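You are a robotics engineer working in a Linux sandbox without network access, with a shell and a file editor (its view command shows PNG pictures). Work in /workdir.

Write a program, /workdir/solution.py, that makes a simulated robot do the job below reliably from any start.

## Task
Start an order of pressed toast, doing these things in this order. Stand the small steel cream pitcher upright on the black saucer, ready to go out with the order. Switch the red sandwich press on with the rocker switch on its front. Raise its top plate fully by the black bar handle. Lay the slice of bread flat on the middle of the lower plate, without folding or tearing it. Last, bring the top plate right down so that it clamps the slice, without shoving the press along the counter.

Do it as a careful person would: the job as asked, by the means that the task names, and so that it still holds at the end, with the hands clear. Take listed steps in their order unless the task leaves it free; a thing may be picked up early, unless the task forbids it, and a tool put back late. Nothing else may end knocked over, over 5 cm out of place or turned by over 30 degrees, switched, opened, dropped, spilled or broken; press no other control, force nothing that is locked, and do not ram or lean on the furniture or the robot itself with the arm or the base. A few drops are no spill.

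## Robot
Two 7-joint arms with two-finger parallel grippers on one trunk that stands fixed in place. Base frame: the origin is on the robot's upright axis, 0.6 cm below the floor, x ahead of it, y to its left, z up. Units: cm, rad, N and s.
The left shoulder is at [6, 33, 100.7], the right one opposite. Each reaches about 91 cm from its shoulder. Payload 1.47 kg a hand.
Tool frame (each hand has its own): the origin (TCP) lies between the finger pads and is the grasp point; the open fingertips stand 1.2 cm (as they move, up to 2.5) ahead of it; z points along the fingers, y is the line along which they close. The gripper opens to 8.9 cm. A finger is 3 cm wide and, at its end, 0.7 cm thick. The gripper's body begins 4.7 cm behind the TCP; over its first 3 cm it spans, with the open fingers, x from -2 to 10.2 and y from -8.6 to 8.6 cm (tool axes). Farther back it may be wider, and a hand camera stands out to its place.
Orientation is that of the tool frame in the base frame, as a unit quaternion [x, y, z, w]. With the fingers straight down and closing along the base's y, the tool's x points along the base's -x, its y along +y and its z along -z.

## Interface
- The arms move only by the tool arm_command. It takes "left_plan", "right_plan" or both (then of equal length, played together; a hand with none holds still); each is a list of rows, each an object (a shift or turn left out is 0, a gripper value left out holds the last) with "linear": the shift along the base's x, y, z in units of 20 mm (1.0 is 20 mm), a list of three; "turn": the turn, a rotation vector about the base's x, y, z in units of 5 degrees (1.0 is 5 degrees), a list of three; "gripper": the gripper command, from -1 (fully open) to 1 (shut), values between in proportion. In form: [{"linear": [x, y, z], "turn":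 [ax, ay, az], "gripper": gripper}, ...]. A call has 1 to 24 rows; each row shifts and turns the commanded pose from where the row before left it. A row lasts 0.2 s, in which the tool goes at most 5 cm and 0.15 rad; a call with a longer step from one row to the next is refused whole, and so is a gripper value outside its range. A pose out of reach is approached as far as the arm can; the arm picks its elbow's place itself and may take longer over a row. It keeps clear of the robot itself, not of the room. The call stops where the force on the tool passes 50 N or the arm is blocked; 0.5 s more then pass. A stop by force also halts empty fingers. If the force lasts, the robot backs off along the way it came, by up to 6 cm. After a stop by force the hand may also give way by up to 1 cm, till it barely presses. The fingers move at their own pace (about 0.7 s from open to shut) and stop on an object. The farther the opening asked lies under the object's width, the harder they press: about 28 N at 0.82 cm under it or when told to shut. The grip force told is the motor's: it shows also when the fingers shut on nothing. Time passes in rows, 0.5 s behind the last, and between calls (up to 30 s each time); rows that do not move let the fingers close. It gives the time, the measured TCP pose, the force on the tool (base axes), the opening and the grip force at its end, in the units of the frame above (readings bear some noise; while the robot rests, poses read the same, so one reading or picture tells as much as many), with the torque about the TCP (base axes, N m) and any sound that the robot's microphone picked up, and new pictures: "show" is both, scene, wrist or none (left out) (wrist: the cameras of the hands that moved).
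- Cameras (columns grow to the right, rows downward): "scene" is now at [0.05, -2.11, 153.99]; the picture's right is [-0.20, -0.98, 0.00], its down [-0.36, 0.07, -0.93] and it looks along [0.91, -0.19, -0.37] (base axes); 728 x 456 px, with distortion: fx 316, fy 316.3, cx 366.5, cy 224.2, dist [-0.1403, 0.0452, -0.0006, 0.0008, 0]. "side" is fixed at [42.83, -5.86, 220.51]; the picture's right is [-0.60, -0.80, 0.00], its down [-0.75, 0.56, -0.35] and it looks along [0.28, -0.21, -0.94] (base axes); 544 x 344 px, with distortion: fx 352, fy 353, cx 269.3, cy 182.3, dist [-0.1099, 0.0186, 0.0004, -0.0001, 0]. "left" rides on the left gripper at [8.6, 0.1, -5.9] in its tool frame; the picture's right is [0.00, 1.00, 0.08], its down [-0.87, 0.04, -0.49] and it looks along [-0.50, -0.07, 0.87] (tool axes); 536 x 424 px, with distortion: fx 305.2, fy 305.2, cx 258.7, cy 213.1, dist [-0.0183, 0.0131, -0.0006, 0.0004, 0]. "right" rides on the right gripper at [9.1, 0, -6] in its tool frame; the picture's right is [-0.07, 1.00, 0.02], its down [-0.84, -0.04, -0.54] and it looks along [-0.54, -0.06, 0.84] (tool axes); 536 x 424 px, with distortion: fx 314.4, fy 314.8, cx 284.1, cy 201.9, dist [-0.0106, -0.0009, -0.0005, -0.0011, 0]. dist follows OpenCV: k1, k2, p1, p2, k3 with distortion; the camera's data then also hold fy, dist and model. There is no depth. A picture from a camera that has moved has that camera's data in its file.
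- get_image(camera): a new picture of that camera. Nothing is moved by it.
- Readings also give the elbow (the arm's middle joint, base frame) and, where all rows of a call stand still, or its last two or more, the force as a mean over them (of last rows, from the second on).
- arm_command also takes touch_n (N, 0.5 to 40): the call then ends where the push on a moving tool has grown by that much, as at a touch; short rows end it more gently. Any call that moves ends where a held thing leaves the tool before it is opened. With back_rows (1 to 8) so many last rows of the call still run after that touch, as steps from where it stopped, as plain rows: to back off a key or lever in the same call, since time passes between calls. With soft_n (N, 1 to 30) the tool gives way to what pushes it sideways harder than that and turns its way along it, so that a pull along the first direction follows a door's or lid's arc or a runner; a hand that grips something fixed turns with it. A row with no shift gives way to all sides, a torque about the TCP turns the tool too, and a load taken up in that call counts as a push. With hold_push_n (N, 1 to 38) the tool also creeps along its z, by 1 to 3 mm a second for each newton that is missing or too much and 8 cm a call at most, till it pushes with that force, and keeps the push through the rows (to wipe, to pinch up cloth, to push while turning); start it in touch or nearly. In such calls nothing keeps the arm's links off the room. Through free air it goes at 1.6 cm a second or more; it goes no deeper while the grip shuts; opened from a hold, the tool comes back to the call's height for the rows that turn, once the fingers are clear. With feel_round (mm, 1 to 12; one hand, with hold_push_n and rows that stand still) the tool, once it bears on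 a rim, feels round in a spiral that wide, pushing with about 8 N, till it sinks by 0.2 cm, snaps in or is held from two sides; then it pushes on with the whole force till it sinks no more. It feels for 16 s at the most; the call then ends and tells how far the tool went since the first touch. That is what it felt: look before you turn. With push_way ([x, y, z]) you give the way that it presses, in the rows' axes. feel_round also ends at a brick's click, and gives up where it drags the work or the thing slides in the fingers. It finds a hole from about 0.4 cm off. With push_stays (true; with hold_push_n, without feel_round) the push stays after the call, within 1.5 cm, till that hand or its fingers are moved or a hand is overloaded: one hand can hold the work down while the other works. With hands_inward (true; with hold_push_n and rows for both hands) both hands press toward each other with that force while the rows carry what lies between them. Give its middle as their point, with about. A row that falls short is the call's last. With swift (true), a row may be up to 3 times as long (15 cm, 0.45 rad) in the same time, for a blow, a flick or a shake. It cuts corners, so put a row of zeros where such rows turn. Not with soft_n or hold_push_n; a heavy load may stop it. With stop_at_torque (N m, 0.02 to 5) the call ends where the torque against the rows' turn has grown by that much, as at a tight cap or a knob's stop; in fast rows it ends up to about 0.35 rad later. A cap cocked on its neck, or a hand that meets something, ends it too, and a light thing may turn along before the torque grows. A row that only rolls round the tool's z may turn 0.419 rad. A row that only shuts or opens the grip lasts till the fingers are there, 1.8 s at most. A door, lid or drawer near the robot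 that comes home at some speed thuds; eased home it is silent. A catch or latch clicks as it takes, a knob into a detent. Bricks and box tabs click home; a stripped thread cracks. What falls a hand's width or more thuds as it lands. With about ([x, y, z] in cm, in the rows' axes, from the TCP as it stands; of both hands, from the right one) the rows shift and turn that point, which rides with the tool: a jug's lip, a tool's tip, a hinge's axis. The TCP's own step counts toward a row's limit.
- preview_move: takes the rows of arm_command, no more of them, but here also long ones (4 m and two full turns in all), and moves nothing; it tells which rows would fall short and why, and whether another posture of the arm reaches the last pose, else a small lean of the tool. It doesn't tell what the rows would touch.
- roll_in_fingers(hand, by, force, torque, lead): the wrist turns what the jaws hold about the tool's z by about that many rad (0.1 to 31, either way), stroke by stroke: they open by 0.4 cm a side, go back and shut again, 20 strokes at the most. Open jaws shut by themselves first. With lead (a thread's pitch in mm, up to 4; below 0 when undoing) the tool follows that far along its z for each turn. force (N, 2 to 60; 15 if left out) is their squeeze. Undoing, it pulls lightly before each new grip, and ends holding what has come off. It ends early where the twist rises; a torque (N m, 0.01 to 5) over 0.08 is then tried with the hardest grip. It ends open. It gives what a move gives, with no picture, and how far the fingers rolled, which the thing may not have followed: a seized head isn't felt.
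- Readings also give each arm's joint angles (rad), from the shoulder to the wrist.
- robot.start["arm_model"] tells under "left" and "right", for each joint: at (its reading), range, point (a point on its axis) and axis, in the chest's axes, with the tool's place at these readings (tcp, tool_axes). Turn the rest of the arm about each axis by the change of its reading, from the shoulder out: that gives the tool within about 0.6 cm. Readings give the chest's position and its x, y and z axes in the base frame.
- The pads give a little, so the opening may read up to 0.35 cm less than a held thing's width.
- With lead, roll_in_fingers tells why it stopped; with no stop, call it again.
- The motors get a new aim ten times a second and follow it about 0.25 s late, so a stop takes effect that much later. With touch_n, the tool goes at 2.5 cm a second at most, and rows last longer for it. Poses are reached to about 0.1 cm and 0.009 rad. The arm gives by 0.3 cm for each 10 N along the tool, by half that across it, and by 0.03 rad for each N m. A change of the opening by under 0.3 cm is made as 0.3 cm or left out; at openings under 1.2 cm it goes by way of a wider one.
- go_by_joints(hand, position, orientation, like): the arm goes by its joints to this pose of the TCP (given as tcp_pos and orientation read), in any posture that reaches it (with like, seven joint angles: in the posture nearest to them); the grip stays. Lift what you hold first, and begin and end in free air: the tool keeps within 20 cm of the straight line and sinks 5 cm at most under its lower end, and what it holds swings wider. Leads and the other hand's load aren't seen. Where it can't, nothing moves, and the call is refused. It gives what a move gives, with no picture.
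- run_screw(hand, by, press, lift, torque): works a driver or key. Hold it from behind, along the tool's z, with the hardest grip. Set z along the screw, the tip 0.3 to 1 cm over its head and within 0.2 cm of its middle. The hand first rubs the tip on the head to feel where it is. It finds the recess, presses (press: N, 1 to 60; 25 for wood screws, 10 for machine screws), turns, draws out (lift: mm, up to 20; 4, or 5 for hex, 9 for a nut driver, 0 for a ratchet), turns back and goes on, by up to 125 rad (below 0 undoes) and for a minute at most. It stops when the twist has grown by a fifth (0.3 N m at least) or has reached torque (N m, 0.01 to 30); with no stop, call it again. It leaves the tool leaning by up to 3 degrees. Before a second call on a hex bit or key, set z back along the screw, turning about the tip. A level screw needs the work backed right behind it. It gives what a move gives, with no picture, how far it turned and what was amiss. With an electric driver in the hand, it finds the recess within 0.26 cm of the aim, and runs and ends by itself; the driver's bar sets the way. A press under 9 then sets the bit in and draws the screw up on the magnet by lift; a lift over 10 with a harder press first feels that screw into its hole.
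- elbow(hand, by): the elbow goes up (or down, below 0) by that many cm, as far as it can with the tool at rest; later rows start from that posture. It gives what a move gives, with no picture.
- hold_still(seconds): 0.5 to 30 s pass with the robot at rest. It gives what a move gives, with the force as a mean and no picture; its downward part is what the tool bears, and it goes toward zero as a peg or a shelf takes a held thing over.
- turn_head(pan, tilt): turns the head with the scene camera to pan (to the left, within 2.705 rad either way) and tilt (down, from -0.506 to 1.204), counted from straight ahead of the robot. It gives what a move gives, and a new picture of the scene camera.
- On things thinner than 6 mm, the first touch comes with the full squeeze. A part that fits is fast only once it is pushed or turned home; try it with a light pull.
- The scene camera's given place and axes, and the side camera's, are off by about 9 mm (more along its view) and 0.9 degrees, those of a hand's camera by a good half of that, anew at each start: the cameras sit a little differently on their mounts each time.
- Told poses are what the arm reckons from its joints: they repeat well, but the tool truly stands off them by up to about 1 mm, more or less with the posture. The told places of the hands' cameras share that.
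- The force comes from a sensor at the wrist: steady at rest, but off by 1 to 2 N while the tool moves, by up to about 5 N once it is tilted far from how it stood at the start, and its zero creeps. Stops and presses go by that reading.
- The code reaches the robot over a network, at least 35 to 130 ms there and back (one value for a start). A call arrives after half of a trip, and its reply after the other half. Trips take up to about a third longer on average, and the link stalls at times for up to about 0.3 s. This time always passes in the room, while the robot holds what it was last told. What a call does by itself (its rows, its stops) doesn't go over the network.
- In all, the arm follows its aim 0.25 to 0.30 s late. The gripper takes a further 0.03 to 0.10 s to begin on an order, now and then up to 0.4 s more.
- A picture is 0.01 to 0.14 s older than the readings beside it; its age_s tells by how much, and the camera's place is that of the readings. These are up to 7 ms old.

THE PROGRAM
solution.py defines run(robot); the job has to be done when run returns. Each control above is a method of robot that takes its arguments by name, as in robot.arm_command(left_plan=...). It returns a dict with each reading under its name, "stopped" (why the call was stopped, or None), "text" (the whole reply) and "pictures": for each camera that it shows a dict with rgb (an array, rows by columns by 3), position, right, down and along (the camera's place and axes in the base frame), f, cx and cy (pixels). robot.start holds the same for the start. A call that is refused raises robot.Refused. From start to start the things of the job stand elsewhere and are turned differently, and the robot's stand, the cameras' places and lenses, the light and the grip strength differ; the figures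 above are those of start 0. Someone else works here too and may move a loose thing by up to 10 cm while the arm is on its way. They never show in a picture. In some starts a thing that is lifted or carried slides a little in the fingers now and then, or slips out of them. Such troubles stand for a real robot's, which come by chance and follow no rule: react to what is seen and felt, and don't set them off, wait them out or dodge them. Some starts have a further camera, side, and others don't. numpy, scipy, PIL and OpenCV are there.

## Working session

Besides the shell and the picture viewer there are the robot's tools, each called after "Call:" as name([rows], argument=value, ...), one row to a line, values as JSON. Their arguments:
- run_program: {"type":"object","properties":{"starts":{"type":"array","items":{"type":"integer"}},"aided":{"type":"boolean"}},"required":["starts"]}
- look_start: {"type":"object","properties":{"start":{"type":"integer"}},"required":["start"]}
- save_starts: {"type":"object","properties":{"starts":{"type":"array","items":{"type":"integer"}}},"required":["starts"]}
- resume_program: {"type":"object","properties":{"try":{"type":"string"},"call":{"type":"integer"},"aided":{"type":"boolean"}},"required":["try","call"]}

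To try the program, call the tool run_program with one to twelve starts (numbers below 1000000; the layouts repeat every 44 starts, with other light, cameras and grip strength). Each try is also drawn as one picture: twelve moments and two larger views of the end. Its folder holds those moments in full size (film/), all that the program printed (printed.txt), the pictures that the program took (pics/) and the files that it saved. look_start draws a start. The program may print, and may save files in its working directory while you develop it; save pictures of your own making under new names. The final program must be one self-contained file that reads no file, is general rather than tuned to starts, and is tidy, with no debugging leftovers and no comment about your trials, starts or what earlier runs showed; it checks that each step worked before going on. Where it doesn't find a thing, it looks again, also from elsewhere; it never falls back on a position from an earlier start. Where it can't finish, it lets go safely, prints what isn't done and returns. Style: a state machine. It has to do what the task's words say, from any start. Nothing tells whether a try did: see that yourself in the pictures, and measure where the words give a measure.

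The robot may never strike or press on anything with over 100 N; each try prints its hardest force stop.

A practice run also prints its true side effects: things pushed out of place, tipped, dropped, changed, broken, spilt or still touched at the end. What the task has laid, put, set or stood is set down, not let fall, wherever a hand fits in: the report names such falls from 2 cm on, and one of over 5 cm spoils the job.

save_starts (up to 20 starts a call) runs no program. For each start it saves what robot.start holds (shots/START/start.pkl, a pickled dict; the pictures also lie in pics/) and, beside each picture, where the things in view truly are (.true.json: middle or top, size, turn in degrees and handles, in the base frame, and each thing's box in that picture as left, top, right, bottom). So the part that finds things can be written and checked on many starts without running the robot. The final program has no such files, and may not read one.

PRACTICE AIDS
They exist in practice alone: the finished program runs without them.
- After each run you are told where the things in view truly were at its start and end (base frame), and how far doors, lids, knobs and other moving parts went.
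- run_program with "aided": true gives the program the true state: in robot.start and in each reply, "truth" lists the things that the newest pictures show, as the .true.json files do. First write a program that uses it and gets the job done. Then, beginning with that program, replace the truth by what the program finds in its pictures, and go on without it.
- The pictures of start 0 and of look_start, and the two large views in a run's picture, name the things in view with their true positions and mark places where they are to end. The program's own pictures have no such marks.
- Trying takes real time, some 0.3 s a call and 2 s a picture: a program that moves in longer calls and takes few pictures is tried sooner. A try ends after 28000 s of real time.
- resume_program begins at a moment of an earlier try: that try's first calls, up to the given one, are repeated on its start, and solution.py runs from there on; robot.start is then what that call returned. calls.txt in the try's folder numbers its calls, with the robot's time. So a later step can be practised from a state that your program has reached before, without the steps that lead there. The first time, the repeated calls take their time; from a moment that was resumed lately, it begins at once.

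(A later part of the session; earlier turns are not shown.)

```bash
cd /workdir && cat src/c_world.py src/d_body.py
```

```text
# ---------------------------------------------------------------- the things and the room

PITCHER_RIM, PITCHER_BELLY, PITCHER_HEIGHT = 3.2, 3.8, 9.0
SAUCER_RADIUS, SAUCER_HEIGHT, SAUCER_FLOOR = 7.2, 2.1, 0.9
BOWL_RADIUS, BOWL_HEIGHT = 7.5, 4.7
BREAD_THICKNESS = 1.25
KETTLE_RADIUS = 16.6
USUAL_COUNTER_HEIGHT, COUNTER_THICKNESS = 91.3, 3.8
# The press in its own frame: from the counter under the hinge, x to its back, y to its left.
HINGE = np.array([0.0, 0.0, 7.15])
BAR = np.array([-30.1, 0.0, 8.55])
BAR_RADIUS = 1.1
RIGHT_CORNER, LEFT_FOOT = np.array([-24.77, -13.0, 9.8]), np.array([-20.0, 13.5, 0.0])
ROCKER = np.array([-25.67, -11.0, 2.1])
LAMP = np.array([-24.9, -8.6, 2.8])
PLATE = np.array([-14.2, 0.0, 5.9])
FULLY_RAISED, BALANCED, RESTING = 100.0, 81.0, 1.3


def box(origin, axes, low, high, rounding=0.0):
    """The distance function of a box."""
    middle, half = np.add(low, high) / 2, np.subtract(high, low) / 2 - rounding

    def distance(points):
        out = np.abs((points - origin) @ axes - middle) - half
        return np.linalg.norm(np.maximum(out, 0), axis=-1) + np.minimum(out.max(-1), 0) - rounding
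    return distance


def drum(foot, radius, low, high):
    """The distance function of an upright cylinder."""
    def distance(points):
        aside = np.linalg.norm(points[..., :2] - foot[:2], axis=-1) - radius
        above = np.abs(points[..., 2] - foot[2] - (low + high) / 2) - (high - low) / 2
        return np.hypot(np.maximum(aside, 0), np.maximum(above, 0)) + np.minimum(np.maximum(aside, above), 0)
    return distance


def rod(a, b, radius):
    """The distance function of a rod with round ends."""
    a, along = np.asarray(a, float), np.subtract(b, a)

    def distance(points):
        part = np.clip((points - a) @ along / (along @ along), 0, 1)
        return np.linalg.norm(points - a - part[..., None] * along, axis=-1) - radius
    return distance


class Place:
    """Where a thing stands and how it is turned."""

    def __init__(self, at, yaw=0.0):
        self.at, self.yaw = np.array(at, float), float(yaw)
        self.axes = turn(UP, yaw)
        self.score, self.clarity, self.half = 0.0, 0.0, None

    def world(self, points):
        return self.at + np.asarray(points, float) @ self.axes.T

    def local(self, points):
        return (np.asarray(points, float) - self.at) @ self.axes


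def swung(points, angle):
    """Points of the shut top plate when it is raised by that angle (in the press's frame)."""
    return HINGE + (np.asarray(points, float) - HINGE) @ turn((0, 1, 0), angle).T


class Kitchen:
    """What is known of the room. The counter's place is on its front edge, level with the
    cereal dispenser's left side, with x toward the wall."""

    def __init__(self):
        self.counter = self.press = self.kettle = self.bowl = None
        self.pitcher = self.saucer = self.bread = None
        self.raised = 0.0

    @property
    def height(self):
        return self.counter.at[2]

    def turned_press(self, angle):
        """Where the press stands once it has been turned to the left about its front left foot."""
        return Place(self.press.world(LEFT_FOOT - turn(UP, angle) @ LEFT_FOOT), self.press.yaw + angle)

    def headroom(self, press):
        """By how much the top plate's right edge misses the dispenser's spouts on its way up."""
        spouts = box(self.counter.at, self.counter.axes, (32, -60, 0), (70, -0.45, 60))
        return spouts(press.world(xyz(np.arange(-8, 8), -15, 26))).min()

    def solids(self, raised=None, without=()):
        """Distance functions of all that the arms keep clear of, by name."""
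        raised = self.raised if raised is None else raised
        room, press = (self.counter.at, self.counter.axes), self.press
        top_axes = press.axes @ turn((0, 1, 0), raised)
        handle = press.world(swung([(-25, 10.5, 9.3), BAR + (0, 10, 0), BAR - (0, 10, 0), (-25, -10.5, 9.3)], raised))
        solids = {
            "counter": box(*room, (0, -60, -95), (70, 250, 0)),
            "drawers": box(*room, (-17, -60, -95), (5, 250, -4.8)),
            "back wall": box(*room, (60, -60, 0), (99, 250, 150)),
            "shelf": box(*room, (36, 0, 51), (70, 250, 85)),
            "dispenser": box(*room, (27, -60, 0), (70, 2, 150)),
            "side wall": box(*room, (-150, -99, -95), (70, -46, 150)),
            "jam bins": box(*room, (-150, -60, 15), (-4, -33, 33)),
            "side shelf": box(*room, (-150, -60, 40), (1, -23.5, 150)),
            "wall cupboards": box(*room, (-150, -60, 69), (70, -3, 150)),
            "back table": box(*room, (-150, -60, -95), (-62, 250, 0)),
            "press": box(press.at, press.axes, (-25.4, -15, -3), (1.5, 15, PLATE[2]), 1.0),
            "top plate": box(press.world(HINGE), top_axes, (-25.1, -15, -1.0), (0.5, 15, 5.0), 1.0),
            "left stay": rod(*handle[:2], BAR_RADIUS), "bar": rod(*handle[1:3], BAR_RADIUS),
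            "right stay": rod(*handle[2:], BAR_RADIUS)}
        if self.kettle:
            solids["kettle"] = drum(self.kettle.at, KETTLE_RADIUS, 0, 36)
            solids["dial"] = box(self.kettle.at, self.kettle.axes, (0, -3, 3), (KETTLE_RADIUS + 2.5, 3, 6.5), 1.0)
            solids["handles"] = box(self.kettle.at, self.kettle.axes, (-6, -19.5, 25), (6, 19.5, 28.5), 1.0)
        if self.bowl:
            solids["bowl"] = drum(self.bowl.at, BOWL_RADIUS, 0, BOWL_HEIGHT)
        if self.pitcher:
            solids["pitcher"] = drum(self.pitcher.at, PITCHER_RIM + 0.2, 0, PITCHER_HEIGHT)
            solids["ear"] = box(self.pitcher.at, self.pitcher.axes, (3, -0.4, 2), (6.9, 0.4, 8.3), 0.4)
        if self.saucer:
            beside = self.counter.local(self.saucer.at)[1]
            solids["saucer"] = drum(self.saucer.at, SAUCER_RADIUS, 0, SAUCER_HEIGHT)
            solids["batter cup"] = box(*room, (4, beside + 10, 0), (70, 250, 12))
            solids["waffle iron"] = box(*room, (10, beside + 22, 0), (70, 250, 24))
        return {name: solid for name, solid in solids.items() if name not in without}


# ---------------------------------------------------------------- planning and moving

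class Trouble(Exception):
    """A step did not work out."""


class Body:
    """The robot: its readings, its moves, and the choice of hand and posture for them.

    One hand at most is busy; the other arm stands in its rest posture meanwhile."""

    def __init__(self, robot):
        self.robot = robot
        self.now = dict(robot.start)
        chest = np.array(self.now["chest position"])
        self.arms = {hand: Arm(self.now["arm_model"][hand], chest) for hand in HANDS}
        self.aim = {hand: self.pose(hand) for hand in HANDS}
        self.rest = {hand: self.joints(hand) for hand in HANDS}
        self.asked = dict.fromkeys(HANDS)
        self.busy = None

    def call(self, control, **arguments):
        reply = getattr(self.robot, control)(**arguments)
        self.now.update(reply)
        return reply

    def pose(self, hand):
        return np.array(self.now[hand + "_tcp_pos"]), Rotation.from_quat(self.now[hand + "_orientation"]).as_matrix()

    def joints(self, hand):
        return np.array(self.now[hand + "_joint angles"])

    def opening(self, hand):
        return float(np.clip(self.now[hand + "_opening"], 0, OPEN))

    def force(self, hand):
        return np.array(self.now[hand + "_wrist_force"])

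    def glide(self, hand, poses, step=3.0, swing=0.12, opening=None, **options):
        """Goes through the poses in rows of at most that step and swing; tells why it stopped, if it did."""
        way = [self.aim[hand]]
        for pose in poses:
            way += between(way[-1], pose, step, swing)
        rows = [{"linear": ((b[0] - a[0]) / 2).tolist(), "turn": (np.degrees(rotvec(b[1] @ a[1].T)) / 5).tolist()}
                for a, b in zip(way, way[1:])]
        if opening not in (None, self.asked[hand]):
            rows[0]["gripper"], self.asked[hand] = float(1 - 2 * opening / OPEN), opening
        for first in range(0, len(rows), 24):
            part = rows[first:first + 24]
            stopped = self.call("arm_command", **{hand + "_plan": part}, **options)["stopped"]
            if stopped:
                self.aim[hand], self.asked[hand] = self.pose(hand), None
                return stopped
        self.aim[hand] = way[-1]
        if np.linalg.norm(self.aim[hand][0] - self.pose(hand)[0]) > 1.5:
            self.aim[hand] = self.pose(hand)
            return "the hand fell short"
        if "hold_push_n" in options:
            self.aim[hand] = (self.pose(hand)[0], way[-1][1])
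        return None

    def move(self, hand, poses, **options):
        """A glide that has to get to its end."""
        stopped = self.glide(hand, poses, **options)
        if stopped:
            raise Trouble(stopped)

    def shifted(self, hand, shift):
        return [(self.aim[hand][0] + shift, self.aim[hand][1])]

    def grip(self, hand, opening):
        self.glide(hand, [self.aim[hand]], opening=opening)

    def own_parts(self, hand):
        """Distance functions of the trunk, the head and the other arm."""
        other = HANDS[hand == "left"]
        centres = self.arms[other].balls(self.rest[other][None], OPEN)[0][0, HAND_BALLS:]
        tcp = self.arms[other].pose(self.rest[other][None])[0][0]
        shoulder, elbow, wrist = self.arms[other].shoulder, centres[4:6].mean(0), centres[11:13].mean(0)
        return {"mast": rod((-9, 0, 70), (-7, 0, 150), 5), "head": rod((-5, -3, 155), (-5, 3, 155), 10),
                "other column": rod(shoulder - 30 * UP, shoulder, 8), "other upper arm": rod(shoulder, elbow, 10),
                "other forearm": rod(elbow, wrist, 10), "other hand": rod(centres[13], tcp, 11)}

    def strain(self, hand, q, opening, solids, touched=()):
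        """For each posture its least clearance, and a cost that grows near things and joint stops.

        The fingers are not held against the solids named in touched."""
        arm = self.arms[hand]
        centres, radii = arm.balls(q, opening)
        radii = radii + 1.0 * (np.arange(len(radii)) >= HAND_BALLS + 2)
        gaps = [(solid(centres) - radii)[:, FINGER_BALLS * (name in touched):].min(1)
                for name, solid in {**solids, **self.own_parts(hand)}.items()]
        outer = np.r_[0, 12, FINGER_BALLS:HAND_BALLS, HAND_BALLS + 11:len(radii)]
        inner = np.arange(HAND_BALLS, HAND_BALLS + 4)
        apart = np.linalg.norm(centres[:, outer, None] - centres[:, None, inner], axis=-1)
        gaps.append((apart - radii[outer, None] - radii[inner]).min((1, 2)))
        gaps.append((rod(arm.shoulder - 30 * UP, arm.shoulder, 7.5)(centres[:, outer]) - radii[outer]).min(1))
        gaps = np.array(gaps)
        return gaps.min(0), 3 * np.exp(-np.maximum(gaps, -9)).sum(0) + 3 * np.exp(-arm.slack(q) / 0.15)

    def plan(self, ways, stages, hands=HANDS):
        """Tries ways on the model arms; gives (cost, hand, first posture, way) for the clear ones, the best first.

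        A way is (cost, poses, note). A stage is (opening, solids, touched) and holds on the
        stretch up to the pose of the same number."""
        if not ways:
            return []
        positions = np.array([[pose[0] for pose in way[1]] for way in ways])
        axes = np.array([[pose[1] for pose in way[1]] for way in ways])
        liking = np.array([way[0] for way in ways], float)
        rough = np.zeros(len(ways))
        for k, (opening, solids, touched) in enumerate(stages):
            balls = hand_balls(opening)
            centres = positions[:, k, None] + balls[:, :3] @ axes[:, k].transpose(0, 2, 1)
            gaps = np.array([(solid(centres) - balls[:, 3])[:, FINGER_BALLS * (name in touched):].min(1)
                             for name, solid in solids.items()])
            rough = np.maximum(rough, np.where(gaps.min(0) > 0, 3 * np.exp(-np.abs(gaps)).sum(0), np.inf))
        found = []
        for hand in hands:
            reach = np.linalg.norm(positions - 24.7 * axes[..., 2] - self.arms[hand].shoulder, axis=-1).max(1)
            order = [k for k in np.argsort(rough + liking) if np.isfinite(rough[k]) and reach[k] < 72.5]
            for first in range(0, len(order), 40):
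                batch = np.array(order[first:first + 40])
                if found and rough[batch[0]] + liking[batch[0]] > min(f[0] for f in found) - 0.1:
                    break
                postures = self.arms[hand].postures(positions[batch, 0], axes[batch, 0])
                found += [(cost + liking[batch[k]] + 0.5 * (self.busy not in (hand, None)), hand, q, ways[batch[k]])
                          for cost, q, k in self.rehearse(hand, *postures, positions[batch], axes[batch], stages)]
        return sorted(found, key=lambda f: f[0])

    def choose(self, ways, stages, hands=HANDS):
        """Takes a hand to the first pose of the best way; gives the hand, the poses and the note."""
        opening, solids, _ = stages[0]
        for cost, hand, q, (_, poses, note) in self.plan(ways, stages, hands)[:12]:
            if self.busy != hand:
                self.park(solids)
                self.busy = hand
            if opening < self.opening(hand) - 0.3:
                self.grip(hand, opening)
            if self.travel(hand, q, solids, poses[0]):
                print('   chose',hand,round(cost,2),getattr(note,'args',[0,note])[1:],q.round(2)) #DBG
                if opening > self.opening(hand) + 0.3:
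                    self.grip(hand, opening)
                return hand, poses, note
        raise Trouble("no hand has a clear way")

    def park(self, solids):
        if self.busy and not self.travel(self.busy, self.rest[self.busy], solids):
            raise Trouble("the arm has no clear way back")
        self.busy = None

    def settle(self, hand, solids, eye, sights):
        """Gives an arm a rest posture that keeps off the lines from the eye to these points, and takes it there."""
        arm = self.arms[hand]
        q = np.random.default_rng(0).uniform((-2, -1.4, -1, 1.3, 0, 0.4, 0), (2, 0.2, 1, 2.7, 0, 2.0, 0), (1500, 7))
        centres, radii = arm.balls(q, OPEN)
        aside = np.min([(rod(eye, sight, 0)(centres) - radii).min(1) for sight in sights], 0)
        room = np.min([(solid(centres) - radii)[:, :HAND_BALLS].min(1) for solid in solids.values()], 0)
        gap, strain = self.strain(hand, q, OPEN, solids)
        cost = (strain + 3 * np.exp(-aside / 8) + 3 * np.exp(-room / 5) + 5 * np.exp(-np.maximum(gap, -9) / 2.5)
                + np.exp(-(centres[..., 0].min(1) + 15) / 4) + 0.2 * np.linalg.norm(q - (0, -0.7, 0, 2, 0, 1.4, 0), axis=1))
        self.busy = hand
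        for k in np.argsort(cost)[:6]:
            if self.travel(hand, q[k], solids):
                print('   rest',hand,cost[k].round(2),aside[k].round(1),gap[k].round(1),q[k].round(2)) #DBG
                self.rest[hand], self.busy = self.joints(hand), None
                return
        raise Trouble("the arm has no clear way to a rest")

    def can_go(self, hand, poses, stage):
        """Whether the way through these poses is clear from the present posture."""
        positions, axes = (np.array([part]) for part in zip(self.aim[hand], *poses))
        return bool(self.rehearse(hand, self.joints(hand)[None], np.zeros(1, int), positions, axes, [stage] * (len(poses) + 1)))

    def rehearse(self, hand, q, index, positions, axes, stages):
        """Runs the model arm from each posture along the way of its index; gives (cost, first posture, index) for the clear runs."""
        arm, first, cost = self.arms[hand], q, np.zeros(len(q))
        for k, stage in enumerate(stages):
            before = max(k - 1, 0)
            shift = positions[:, k] - positions[:, before]
            spin = rotvec(axes[:, k] @ axes[:, before].transpose(0, 2, 1))
            n = int(1 + max(np.linalg.norm(shift, axis=1).max() / 6, np.linalg.norm(spin, axis=1).max() / 0.25))
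            for part in np.arange(1, n + 1) / n:
                if not len(q):
                    return []
                last = q
                q, rest = arm.follow(q, (positions[:, before] + part * shift)[index],
                                     (Rotation.from_rotvec(part * spin).as_matrix() @ axes[:, before])[index])
                gap, strain = self.strain(hand, q, *stage)
                jump = np.abs(q - last).max(1)
                cost = np.maximum(cost, strain + 4 * np.maximum(jump - 0.3, 0))
                keep = (rest < 0.1) & (gap > 0) & (arm.slack(q) > 0.06)
                q, index, first, cost = q[keep], index[keep], first[keep], cost[keep]
        cost = cost + 0.04 * np.linalg.norm(first - self.joints(hand), axis=1) + 0.05 * np.abs(first[:, 4])
        return list(zip(cost, first, index))

    def route(self, hand, goal, solids):
        """Postures, from the present one to the goal, between which the joints can go straight."""
        arm, start, opening = self.arms[hand], self.joints(hand), self.opening(hand)
        ends = self.strain(hand, np.array([start, goal]), opening, solids)[0]
        parts = np.linspace(0, 1, 22)[:, None]

        def clear(a, b):
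            q = (a[:, None] + (b - a)[:, None] * parts).reshape(-1, 7)
            need = np.minimum(*(gap - 0.3 + 2 * np.abs(q - end).max(1) for gap, end in zip(ends, (start, goal))))
            return (self.strain(hand, q, opening, solids)[0] > np.minimum(need, 1.5)).reshape(len(a), -1).all(1)

        if clear(start[None], goal[None])[0]:
            return [start, goal]
        random = np.random.default_rng(0)
        trees = [[[start]], [[goal]]]
        for spread in np.linspace(0.15, 0.6, 10):
            tips = [np.array([path[-1] for path in tree]) for tree in trees]
            a, b = (random.choice(tip, 70) for tip in tips)
            via = a + (b - a) * random.beta(0.6, 0.6, (70, 1)) + random.normal(0, spread, (70, 7))
            via = via[(arm.slack(via) > 0.1) & (self.strain(hand, via, opening, solids)[0] > 1.5)]
            if not len(via):
                continue
            nearest = [np.linalg.norm((via[:, None] - tip)[..., :6], axis=-1).argmin(1) for tip in tips]
            free = [clear(tip[near], via) for tip, near in zip(tips, nearest)]
            routes = [trees[0][nearest[0][k]] + [via[k]] + trees[1][nearest[1][k]][::-1]
                      for k in np.flatnonzero(free[0] & free[1])]
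            if routes:
                rest, route = min(routes, key=lambda r: np.linalg.norm(np.diff(r, axis=0), axis=1).sum())[1:], [start]
                while rest:
                    k = max(np.flatnonzero(clear(np.tile(route[-1], (len(rest), 1)), np.array(rest))), default=0)
                    route, rest = route + [rest[k]], rest[k + 1:]
                return route
            for tree, near, ok in zip(trees, nearest, free):
                tree += [tree[near[k]] + [via[k]] for k in np.flatnonzero(ok)]
        return None

    def travel(self, hand, goal, solids, pose=None):
        """Takes the arm to a posture by its joints; tells whether it got there."""
        route = self.route(hand, goal, solids)
        if route is None:
            print('   no route',hand,goal.round(2)) #DBG
            return False
        stops = np.vstack([np.linspace(a, b, 2 + int(np.abs((b - a) / [1, 1, 1, 1, 1, 1, 3]).max() / 1.0))[1:]
                           for a, b in zip(route, route[1:])])
        poses = list(zip(*self.arms[hand].pose(stops)))
        poses[-1] = pose or poses[-1]
        for q, (position, axes) in zip(stops, poses):
            try:
                stopped = self.call("go_by_joints", hand=hand, position=position.tolist(),
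                                    orientation=Rotation.from_matrix(axes).as_quat().tolist(), like=q.tolist())["stopped"]
            except self.robot.Refused as e:
                print('   refused',e) #DBG
                return False
            self.aim[hand] = self.pose(hand) if stopped else (position, axes)
            if np.abs(q-self.joints(hand)).max()>.05: print('   posture off',(q-self.joints(hand)).round(2)) #DBG
            if stopped:
                raise Trouble(stopped)
        return True
```

```bash
cd /workdir && sed -n 296,410p src/h_job.py
```

```text
        seen = self.find_pitcher(self.eyes.hand(hand), around(pitcher, 3, 0.4))
        found('pitcher',seen) #DBG
        if seen.score < 0.3 or apart(seen, pitcher) > 0.9:
            raise Trouble("the pitcher is not where it was")
        if abs(wrap(seen.yaw - pitcher.yaw)) > 15 and seen.clarity > pitcher.clarity:
            kitchen.pitcher = seen
            return self.move_pitcher
        if body.glide(hand, [at], step=0.5, touch_n=5):
            body.glide(hand, [above])
            raise Trouble("the fingers met something on the way to the pitcher")
        body.grip(hand, PITCHER_HELD)
        try:
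            self.check_hold(hand, 5.8, 7.8)
            body.move(hand, [raised, out, over], step=1.2)
            self.check_hold(hand, 5.8, 7.8)
            if not self.land_on_saucer(hand, above[0] - at[0]):
                body.move(hand, [over, out, raised], step=1.2)
                raise Trouble("the saucer is not where it was")
        except Trouble:
            self.set_down(hand)
            raise
        finally:
            pitcher.at = np.r_[body.pose(hand)[0][:2], kitchen.height + SAUCER_FLOOR]
            body.grip(hand, PITCHER_FREE)
            body.glide(hand, body.shifted(hand, above[0] - at[0]), step=1.2)
        return self.check_pitcher

    def set_down(self, hand):
        """Lowers the pitcher, if it is still held, till it stands; gives how far that was."""
        body, height = self.body, self.body.pose(hand)[0][2]
        if body.opening(hand) > 5.8:
            body.glide(hand, body.shifted(hand, -(CARRIED + 0.5) * UP), step=0.2, touch_n=3)
        return height - body.pose(hand)[0][2]

    def land_on_saucer(self, hand, back):
        """Follows the saucer if it shows elsewhere, and sets the pitcher down; tells whether it stands on the saucer."""
        kitchen, body, saucer = self.kitchen, self.body, self.kitchen.saucer
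        view = self.eyes.hand(hand, empty=False)
        view.hide(saucer.at + (CARRIED + np.array([2.5, 5, 7.5]))[:, None] * UP, [4.2] * 3)
        seen = self.find_saucer(view, around(saucer, 11, 0.8))
        found('saucer',seen) #DBG
        there = seen.score > 0.15 and apart(seen, saucer) < 1.0
        if seen.score > 0.3 and not there:
            kitchen.saucer, shift = seen, seen.at - saucer.at
            poses = [body.shifted(hand, way)[0] for way in (shift, shift - CARRIED * UP, shift - CARRIED * UP + back)]
            if not body.can_go(hand, poses, (PITCHER_FREE, kitchen.solids(without=("pitcher", "ear")), ())):
                return False
            body.move(hand, poses[:1], step=1.2)
        sunk=self.set_down(hand); print('   sunk',round(sunk-(CARRIED - SAUCER_FLOOR),2)) #DBG
        return sunk < CARRIED - SAUCER_FLOOR / 2 or there #DBG
        return self.set_down(hand) < CARRIED - SAUCER_FLOOR / 2 or there

    def check_hold(self, hand, least, most):
        if not least < self.body.opening(hand) < most:
            raise Trouble("the fingers do not hold what they should")

    def reach_to_push(self, spot, watched=None):
        """Readies the corner of a fingertip to push that spot of the press's front; gives the hand and its poses."""
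        press, solids, ways = self.kitchen.press, self.kitchen.solids(), []
        inward = press.axes[:, 0]
        screens = {name: solids[name] for name in ("bar", "right stay", "left stay", "top plate")}
        for aside, pitch, roll in itertools.product(range(-60, 61, 10), range(20, 61, 5), range(-120, 121, 15)):
            axes = tool_frame(press.yaw + aside, pitch, roll)
            tips = SHUT_TIPS @ axes.T
            second, first = np.argsort(tips @ inward)[-2:]
            touching = press.world(spot) - tips[first]
            away = touching - inward - 7 * axes[:, 2]
            if (tips[first] - tips[second]) @ inward > 0.3 and (
                    watched is None or in_sight(away + axes @ HAND_CAMERA, press.world(watched), screens)):
                ways.append((0, [(away, axes), (touching - inward, axes), (touching + 0.2 * inward, axes)], (aside, pitch, roll)))
        return self.body.choose(ways, [(0, solids, ())] + [(0, solids, ("press", "top plate"))] * 2)[:2]

    def switch_on(self):
        """Touches the lower half of the rocker, and pushes it a little deeper each time till the lamp is lit."""
        body = self.body
        press = self.kitchen.press = self.measure_press()
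        hand, (away, near, _) = self.reach_to_push(ROCKER, LAMP)
        for depth in (0.3, 0.5, 0.8, None):
            if lamp_is_lit(self.eyes.hand(hand), press):
                self.done = 2
                return self.check_raised
            if depth is None:
                raise Trouble("the lamp does not light")
            try:
                body.move(hand, [near], step=0.5, touch_n=5)
                self.touch(hand, press.axes[:, 0], 1.9, 0.1)
                body.glide(hand, body.shifted(hand, depth * press.axes[:, 0]), step=0.1)
                print('   pushed',depth,body.force(hand)@press.axes,(body.pose(hand)[0]-near[0])@press.axes) #DBG
                body.move(hand, [near])
            finally:
                body.glide(hand, [away])

    def check_raised(self):
        kitchen = self.kitchen
        self.see_plate()
        kitchen.press = self.measure_press()
        print('   headroom',kitchen.headroom(kitchen.press).round(1),'overreach',self.overreach(0).round(1)) #DBG
        if not kitchen.raised and kitchen.headroom(kitchen.press) < 0.4 and self.visits[self.turn_press] < 2:
            return self.turn_press
        if not kitchen.raised and self.overreach(0) > 0.25 and self.visits[self.draw_press] < 2:
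            return self.draw_press
        if kitchen.raised < FULLY_RAISED:
            return self.raise_plate
        self.done = 3
        return self.check_slice

    def turn_press(self):
        """Where the top plate would strike the dispenser, the press is first turned by the few degrees that free it."""
        kitchen, body, press = self.kitchen, self.body, self.kitchen.press
        goal = min(map(kitchen.turned_press, np.arange(0.5, 8, 0.25)), key=lambda place: abs(kitchen.headroom(place) - 0.65))
        shift = goal.world(RIGHT_CORNER) - press.world(RIGHT_CORNER)
        hand, (away, near, _) = self.reach_to_push(RIGHT_CORNER)
        try:
            body.move(hand, [near], step=0.5, touch_n=5)
            self.touch(hand, press.axes[:, 0], 1.9)
```

```bash
cd /workdir && cat src/e_view.py src/f_find.py src/g_eyes.py
```

```text
# ---------------------------------------------------------------- pictures

class View:
    """One picture, with its camera's place and the maps in which things are looked for."""

    def __init__(self, picture):
        self.at = np.array(picture["position"], float)
        self.axes = np.array([picture["right"], picture["down"], picture["along"]], float)
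        self.focal = np.array([picture["f"], picture.get("fy", picture["f"])])
        self.centre = np.array([picture["cx"], picture["cy"]])
        self.distortion = picture.get("dist", np.zeros(5))
        self.rgb = np.asarray(picture["rgb"], np.float32)
        red, green, blue = np.log(cv2.GaussianBlur(self.rgb, (0, 0), 0.6) + 12).transpose(2, 0, 1)
        self.dark, self.pale, self.red, self.grey = -red, blue, red - green, blue - red
        self.crumb = self.pale - 2 * self.red
        self.shown = np.ones(red.shape, np.float32)

    def pixels(self, points):
        seen = (points - self.at) @ self.axes.T
        x, y = np.moveaxis(np.clip(seen[..., :2] / np.maximum(seen[..., 2:], 0.01), -9, 9), -1, 0)
        k1, k2, p1, p2, k3 = self.distortion
        r2 = np.minimum(x * x + y * y, 2.5)
        radial = np.maximum(1 + k1 * r2 + k2 * r2 ** 2 + k3 * r2 ** 3, 0.7)
        return self.centre + self.focal * np.stack([x * radial + 2 * p1 * x * y + p2 * (r2 + 2 * x * x),
                                                    y * radial + 2 * p2 * x * y + p1 * (r2 + 2 * y * y)], -1)

    def sample(self, image, pixels):
        """The map's values at these pixels: NaN outside the picture and where the robot is in the way."""
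        where = np.moveaxis(pixels[..., ::-1], -1, 0)
        return ndimage.map_coordinates(np.where(self.shown > 0, image, np.nan), where, order=1, cval=np.nan)

    def read(self, image, points):
        return self.sample(image, self.pixels(points))

    def hide(self, centres, radii):
        """Marks what these balls cover."""
        for centre, radius in zip(centres, radii):
            if (centre - self.at) @ self.axes[2] > radius + 1:
                hull = cv2.convexHull(self.pixels(centre + radius * BALL).astype(np.int32))
                cv2.fillConvexPoly(self.shown, hull, 0)

    def silhouette(self, bodies, n):
        """Points along the common outline of convex bodies (given by their corners), and the ways outward."""
        hulls = [body[cv2.convexHull(self.pixels(body).astype(np.float32), returnPoints=False)[:, 0]] for body in bodies]
        sides = [unit(np.cross(np.roll(hull, -1, 0) - self.at, hull - self.at)) for hull in hulls]
        points, out = [], []
        for hull, side in zip(hulls, sides):
            loop = np.vstack([hull, hull[:1]])
            run = np.r_[0, np.cumsum(np.linalg.norm(np.diff(unit(loop - self.at), axis=0), axis=1))]
            stops = (np.arange(n) + 0.5) / n * run[-1]
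            points.append(np.column_stack([np.interp(stops, run, column) for column in loop.T]))
            out.append(side[np.searchsorted(run, stops) - 1])
        points, out = np.vstack(points), np.vstack(out)
        free = np.all([((points - self.at) @ side.T).max(1) > -1e-3 for side in sides], 0)
        return points[free], out[free]


def ring(radius, height, n=48):
    return radius * level(np.arange(n) * 360 / n) + height * UP


def slab(middle, half, corner, n=32):
    """The corners of a level rectangle with round corners."""
    out = level((np.arange(n) + 0.5) * 360 / n)
    return middle + np.sign(out) * (np.r_[half, 0] - corner) + corner * out


BALL = np.vstack([ring(cos(a), sin(a), 12) for a in range(-75, 76, 30)])


def edges(view, image, least, points, out, reach):
    """Looks across an outline for where the map falls most steeply outward.

    Gives those pixels, the outward directions and the fall over the least one (NaN where it is hidden)."""
    pixels = view.pixels(points)
    along = unit(view.pixels(points + 0.05 * unit(np.cross(points - view.at, out))) - pixels)
    out = along[:, ::-1] * [1, -1]
    steps = np.arange(-reach - 1, reach + 1.1, 0.25)
    profile = view.sample(image, pixels[:, None] + steps[:, None] * out[:, None])
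    fall, steps = ndimage.uniform_filter1d(np.nan_to_num(profile[:, :-8] - profile[:, 8:]), 5, axis=1), steps[4:-4]
    fall = (np.abs(fall) if least < 0 else fall) / abs(least)
    best = (fall * (1 - 0.3 * (steps / (reach + 2)) ** 2)).argmax(1)
    size = np.where(np.isnan(profile[:, profile.shape[1] // 2]), np.nan, fall[np.arange(len(best)), best])
    return pixels + steps[best, None] * out, out, size


def fit(view, guess, outlines, reaches, loose=(3, 3, 0, 0)):
    """Shifts and turns a place, as loosely as told for x, y, z and yaw, till its outlines lie on edges.

    An outline is (map, least fall, points, ways outward) in the place's frame; with a least fall
    below zero a rise does as well. The place that is given back bears a score: the share of the
    outlines that was found, where a hidden stretch counts as half missed."""
    prior = values = np.r_[guess.at, guess.yaw]
    stiffness = np.maximum(loose, 1e-4) ** -2.0
    points = np.vstack([outline[2] for outline in outlines])

    def misses(v):
        return ((view.pixels(Place(v[:3], v[3]).world(points)) - found) * out).sum(1)

    for reach in reaches:
        place = Place(values[:3], values[3])
        found, out, fall = map(np.concatenate, zip(*(edges(view, image, least, place.world(line), ways @ place.axes.T, reach)
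                                                     for image, least, line, ways in outlines)))
        trust = np.clip(2 * np.nan_to_num(fall) - 1, 0, 1)
        for _ in range(3):
            miss = misses(values)
            J = np.column_stack([(misses(values + step) - miss) / 0.01 for step in 0.01 * np.eye(4)])
            weighted = J.T * trust / (1 + (miss / (0.5 * reach)) ** 2) ** 2 / 4
            values = values - np.linalg.solve(weighted @ J + np.diag(stiffness),
                                              weighted @ miss + stiffness * (values - prior))
    place = Place(values[:3], values[3])
    place.score = (trust * np.exp(-(misses(values) / (0.6 * reach)) ** 2)).sum() / (len(fall) - np.isnan(fall).sum() / 2)
    return place


def contrast(view, image, least, points, out, spots):
    """For each shift of an outline, how well the map is higher just inside it than just outside."""
    rise = view.read(image, spots[:, None] + (points - out)) - view.read(image, spots[:, None] + (points + out))
    rise = np.abs(rise) if least < 0 else rise
    return np.nansum(np.tanh(rise / abs(2 * least)), 1) / (rise.shape[1] - np.isnan(rise).sum(1) / 2)


def peaks(spots, scores, n, apart):
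    """The indices of the best few spots that lie that far apart."""
    scores, best = scores.copy(), []
    while len(best) < n and np.isfinite(scores).any():
        best.append(scores.argmax())
        scores[np.linalg.norm(spots - spots[best[-1]], axis=1) < apart] = -np.inf
    return best


def grid(xs, ys, step):
    return xyz(*np.meshgrid(np.arange(*xs, step), np.arange(*ys, step)), 0).reshape(-1, 3)


def finger_shift(view, pose, opening):
    """Where a hand's camera sees its own fingers, against where they are: the error of its told place."""
    pad = [((-0.01, 0.13), (1.18, 0.25), (1.39, 0.34), (1.48, 0.55), (1.48, 3.6))]
    parts = pad + [((0.13, 0.62), (1.6, 0.4), (1.6, 3.8)), ((0.62, 1.29), (0.84, 1.33), (0.84, 4.6))]
    tip = 0.125 + 0.95 * lead(opening)
    bodies = [pose[0] + [(0.15 + x * end, side * (opening / 2 + y), tip - back)
                         for y in part[0] for x, back in part[1:] for end in (1, -1)] @ pose[1].T
              for part in parts for side in (1, -1)]

    def free_edge(shift):
        points, out = view.silhouette([body + shift for body in bodies], 50)
        x, y, z = ((points - shift - pose[0]) @ pose[1]).T
        free = z > tip - 3.4
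        return points[free] - shift, out[free]

    points, out = free_edge(0)
    spots = np.vstack([grid((-1.5, 1.5), (-1.5, 1.5), 0.12) + z * UP for z in np.arange(-1.6, 1.7, 0.4)]) @ view.axes
    place = Place(spots[contrast(view, view.dark, 0.2, points, 0.12 * out, spots).argmax()])
    for reaches in ((5, 4), (3, 2.5)):
        place = fit(view, place, [(view.dark, 0.2, *free_edge(place.at))], reaches, (1, 1, 1, 0))
    return place

# ---------------------------------------------------------------- what the things look like
# A shape gives, for a view and a place, outlines as (map, least fall, points, ways outward).

def outline(view, place, bodies, n):
    points, out = view.silhouette([place.world(body) for body in bodies], n)
    return place.local(points), out @ place.axes


def press_shape(view, place, raised=0.0):
    top = np.vstack([slab((-13.35, 0, z), (11.3 - inset, 15.1 - inset), 1.7 - inset) for z, inset in
                     ((8.4, 1.0), (8.7, 0.3), (9.45, 0), (11.05, 0.55), (11.55, 0.7), (11.93, 1.07), (12.07, 1.58))])
    base = np.vstack([slab((-12.96, 0, z), (11.68 - inset, 14.84 - inset), max(1.7 - inset, 0.1)) for z, inset in
                      ((0.46, 2.07), (0.6, 1.55), (0.98, 1.18), (2.4, 0), (3.13, 0.3))])
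    tubes = [[(-30.03, 8.5, 8.67), (-30.03, -8.5, 8.67)]] + [[(-28.2, y, 8.87), (-26.3, y, 9.05)] for y in (10.47, -10.47)]
    return [(view.red, 0.12, *outline(view, place, [swung(top, raised), base], 90)),
            (view.dark, 0.25, *outline(view, place, [swung(np.vstack([a + BALL, b + BALL]), raised) for a, b in tubes], 16))]


def plate_shape(view, place):
    """The black lower plate of the open press, without the stretch in front of the hinge."""
    points, out = outline(view, place, [slab((-13.6, 0, 5.6), (10.1, 13.6), 0.3)], 120)
    free = (points[:, 0] < -5) | (np.abs(points[:, 1]) > 9.5)
    return [(view.dark, 0.3, points[free], out[free])]


def counter_shape(view, place):
    points = xyz(0, np.arange(-40, 71), -COUNTER_THICKNESS)
    out = unit(np.cross(points - place.local(view.at), (0, -1, 0)))
    return [(view.pale, 0.25, points, out)]


def kettle_shape(view, place):
    points, out = outline(view, place, [np.vstack([ring(KETTLE_RADIUS - 0.3, 1.5), ring(KETTLE_RADIUS, 29.8)])], 120)
    top, foot = points[:, 2] > 29, points[:, 2] < 2
    return [(view.dark, 0.1, points[top], out[top]), (-view.dark, 0.1, points[foot], out[foot]),
            (view.grey, 0.05, points[~top], out[~top]),
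            (view.dark, 0.3, *outline(view, place, [BALL * (2.1, 2.1, 1.0) + 34.2 * UP], 20))]


def bowl_shape(view, place):
    return [(view.pale, 0.2, *outline(view, place, [ring(BOWL_RADIUS - 0.3, BOWL_HEIGHT)], 60))]


def saucer_shape(view, place):
    return [(view.grey + 0.2 * view.dark, 0.12, *outline(view, place, [ring(SAUCER_RADIUS - 0.05, SAUCER_HEIGHT - 0.15)], 60))]


def pitcher_shape(view, place):
    rim = outline(view, place, [ring(PITCHER_RIM - 0.1, PITCHER_HEIGHT)], 48)
    return [(view.grey, 0.08, *rim), (view.dark, -0.2, *rim)]


def bread_shape(view, place):
    return [(view.crumb, 0.4, *outline(view, place, [slab(BREAD_THICKNESS * UP, (5.3, 4.6), 1.6)], 60))]


def refine(view, shape, place, doubt, loose=(3, 3, 0, 0)):
    """Fits a shape whose place is known to within about that many cm."""
    per_cm = view.focal[0] / np.linalg.norm(place.at - view.at)
    for reaches in np.geomspace(max(doubt * per_cm, 3), max(0.3 * per_cm, 2.5), 6).reshape(2, 3):
        place = fit(view, place, shape(view, place), reaches, loose)
    return place


def locate(view, shape, spots, doubt, yaws=(0,), loose=(3, 3, 0, 0), tries=4):
    """Searches these spots and turns for a shape; gives the place where it fits best."""
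    scores = np.zeros((len(yaws), len(spots)))
    for score, yaw in zip(scores, yaws):
        middle = Place(np.median(spots, 0), yaw)
        for image, least, points, out in shape(view, middle):
            points, out = points[::2] @ middle.axes.T, out[::2] @ middle.axes.T
            score += len(points) * contrast(view, image, least, points, doubt * out, spots)
    return max((refine(view, shape, Place(spots[k], yaws[scores[:, k].argmax()]), 1.5 * doubt, loose)
                for k in peaks(spots, scores.max(0), tries, 3 * doubt)), key=lambda place: place.score)


def find_press(view):
    """The press is looked for wherever the picture is red, at about a counter's height."""
    spots = grid((0, 120), (-120, 120), 2) + USUAL_COUNTER_HEIGHT * UP
    red = np.nan_to_num(view.read(cv2.blur(view.red, (15, 15)), spots + 12 * UP))
    spots = spots[red >= 0.6 * red.max()]
    press = max((locate(view, press_shape, spots - PLATE[0] * level(yaw), 1.5, yaw + np.array([-10, 0, 10]), (5, 5, 0, 10), 2)
                 for yaw in (-60, -30, 0, 30, 60)), key=lambda place: place.score)
    ray = unit(press.world(PLATE) - view.at)
    return max((refine(view, press_shape, Place(press.at + farther * ray, press.yaw), 1.5, (5, 5, 1.5, 10))
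                for farther in range(-6, 7, 2)), key=lambda place: place.score - ((place.at[2] - USUAL_COUNTER_HEIGHT) / 12) ** 2)


def find_counter(view, press):
    """The counter's front edge, at the point level with the left side of the black dispenser."""
    spots = press.world(xyz(np.arange(-60, -22), 0, 0))
    counter = locate(view, counter_shape, spots, 1.5, press.yaw + np.arange(-40, 41, 2), (5, 5, 0, 5))
    along = counter.local(press.world(PLATE))[1] - np.arange(0, 45, 0.5)
    dark = np.ma.median(np.ma.masked_invalid(view.read(view.dark, counter.world(xyz(60, along[:, None], np.arange(6, 20))))), 1)
    black = ndimage.binary_opening((dark > dark.min() + 0.7).filled(True), np.ones(12))
    counter.at = counter.world((0, min(along[black.argmax()] + 1.5, along[0] - 12), 0))
    return counter


def find_kettle(view, spots):
    """The soup kettle, with x toward its black dial."""
    foot = locate(view, kettle_shape, spots, 1.2).at
    headings = bearing(view.at - foot) + np.arange(-80, 81, 2)
    shade = view.read(view.dark, foot + (KETTLE_RADIUS + 0.3) * level(headings)[:, None] + np.arange(3, 7, 0.5)[:, None] * UP)
    return Place(foot, headings[ndimage.uniform_filter1d(np.nan_to_num(shade - np.nanmedian(shade)).mean(1), 7).argmax()])


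def find_ear(view, pitcher):
    """The heading of the pitcher's ear, at which the picture is streaked along its loop, and how clearly it is."""
    corners = np.array([(3.9, 7.75), (5.9, 7.55), (6.55, 6.6), (6.1, 3.7), (4.4, 2.7)])
    loop = np.vstack([np.linspace(a, b, n, endpoint=False) for a, b, n in zip(corners, corners[1:], (10, 3, 6, 4))])
    headings = np.arange(0, 360, 3)
    points = pitcher.at + loop[:, :1] * level(headings)[:, None] + loop[:, 1:] * UP
    along, ray = unit(np.gradient(points, axis=1)), unit(points - view.at)
    across = unit(np.cross(along, ray))
    patch = points + np.arange(-0.45, 0.5, 0.1)[:, None, None, None] * across
    steep = [np.abs(view.read(view.dark, patch + 0.12 * way) - view.read(view.dark, patch - 0.12 * way)).mean(0)
             for way in (across, np.cross(across, ray))]
    body = drum(pitcher.at, PITCHER_RIM + 0.4, 0, PITCHER_HEIGHT + 0.3)
    free = body(points + np.arange(-12, 12)[:, None, None, None] * ray).min(0) > 0
    streaks = np.nan_to_num((steep[0] - steep[1]) / (steep[0] + 0.08)) * free
    clarity = ndimage.uniform_filter1d(streaks.mean(1), 3, mode="wrap")
    return float(headings[clarity.argmax()]), clarity.max()


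def measure_bread(view, place):
    """The rectangle round the slice's crust: a place whose x is along its length, with its half sizes."""
    out = level(np.arange(0, 360, 4))
    radii = np.arange(3, 8.5, 0.1)
    profile = view.read(view.crumb, place.at + BREAD_THICKNESS * UP + radii[:, None] * out[:, None])
    fall = np.nan_to_num(profile[:, :-3] - profile[:, 3:])
    steep = (fall > 0.3 * np.percentile(fall.max(1), 75)) & (fall == ndimage.maximum_filter1d(fall, 5))
    seen = steep.any(1)
    radius = ndimage.median_filter(radii[steep.argmax(1)][seen], 5, mode="wrap") + 0.35
    crust = radius[:, None] * out[seen]
    yaws = np.arange(-90, 90)
    spans = np.ptp(crust @ level(yaws).T, axis=0)
    k = (spans * np.roll(spans, 90) + 1e-3 * np.roll(spans, 90)).argmin()
    axes = turn(UP, yaws[k])
    low, high = (crust @ axes).min(0), (crust @ axes).max(0)
    bread = Place(place.at + axes @ (low + high) / 2, yaws[k])
    bread.half, bread.score = (high - low)[:2] / 2, seen.mean()
    return bread


def lamp_is_lit(view, press):
    """The lamp beside the rocker shows as a small spot that is far brighter than all round it."""
    spots = LAMP + grid((-0.9, 1), (-0.9, 1), 0.1)[:, [2, 0, 1]]
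    halo = view.read(view.rgb[..., 1], press.world(spots[:, None] + ring(0.65, 0, 12)[:, [2, 0, 1]]))
    glow = view.read(view.rgb[..., 1], press.world(spots)) - np.nan_to_num(halo).max(1)
    print('   lamp',np.nan_to_num(glow).max(),np.isnan(glow).mean()) #DBG
    return np.nan_to_num(glow).max() > 70

class Eyes:
    """Takes pictures, corrects the cameras' told places, and marks where the robot is in the way."""

    def __init__(self, body):
        self.body = body
        self.shifts = {hand: [] for hand in HANDS}
        self.as_seen = self.as_it_is = Place((0, 0, 0))

    def correct(self, view):
        view.at = self.as_it_is.world(self.as_seen.local(view.at))
        view.axes = view.axes @ self.as_seen.axes @ self.as_it_is.axes.T

    def hide_arm(self, view, hand, margin):
        centres, radii = self.body.arms[hand].balls(self.body.joints(hand)[None], self.body.opening(hand))
        view.hide(centres[0], radii + margin)

    def head(self, toward=None):
        if toward is None:
            reply = self.body.call("get_image", camera="scene")
        else:
            reply = self.body.call("turn_head", pan=float(toward[0]), tilt=float(np.clip(toward[1], 0, 1.2)))
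        view = View(reply["pictures"]["scene"])
        self.correct(view)
        for hand in HANDS:
            self.hide_arm(view, hand, 1.2)
        keep(view,'scene',self.body) #DBG
        return view

    def hand(self, hand, empty=True):
        view = View(self.body.call("get_image", camera=hand)["pictures"][hand])
        (position, axes), opening = self.body.pose(hand), self.body.opening(hand)
        if empty and opening > 2.5 or not self.shifts[hand]:
            fingers = finger_shift(view, (position, axes), opening)
            self.shifts[hand].append((*fingers.at @ axes, fingers.score ** 8 + 1e-9))
            print('   fingers',hand,fingers.at@axes,round(fingers.score,2)) #DBG
        shifts = np.array(self.shifts[hand])
        view.at = view.at - axes @ np.average(shifts[:, :3], 0, shifts[:, 3])
        balls = hand_balls(opening)
        view.hide(position + balls[:, :3] @ axes.T, balls[:, 3] + 0.5)
        self.hide_arm(view, HANDS[hand == "left"], 1.2)
        keep(view,hand,self.body) #DBG
        return view
```

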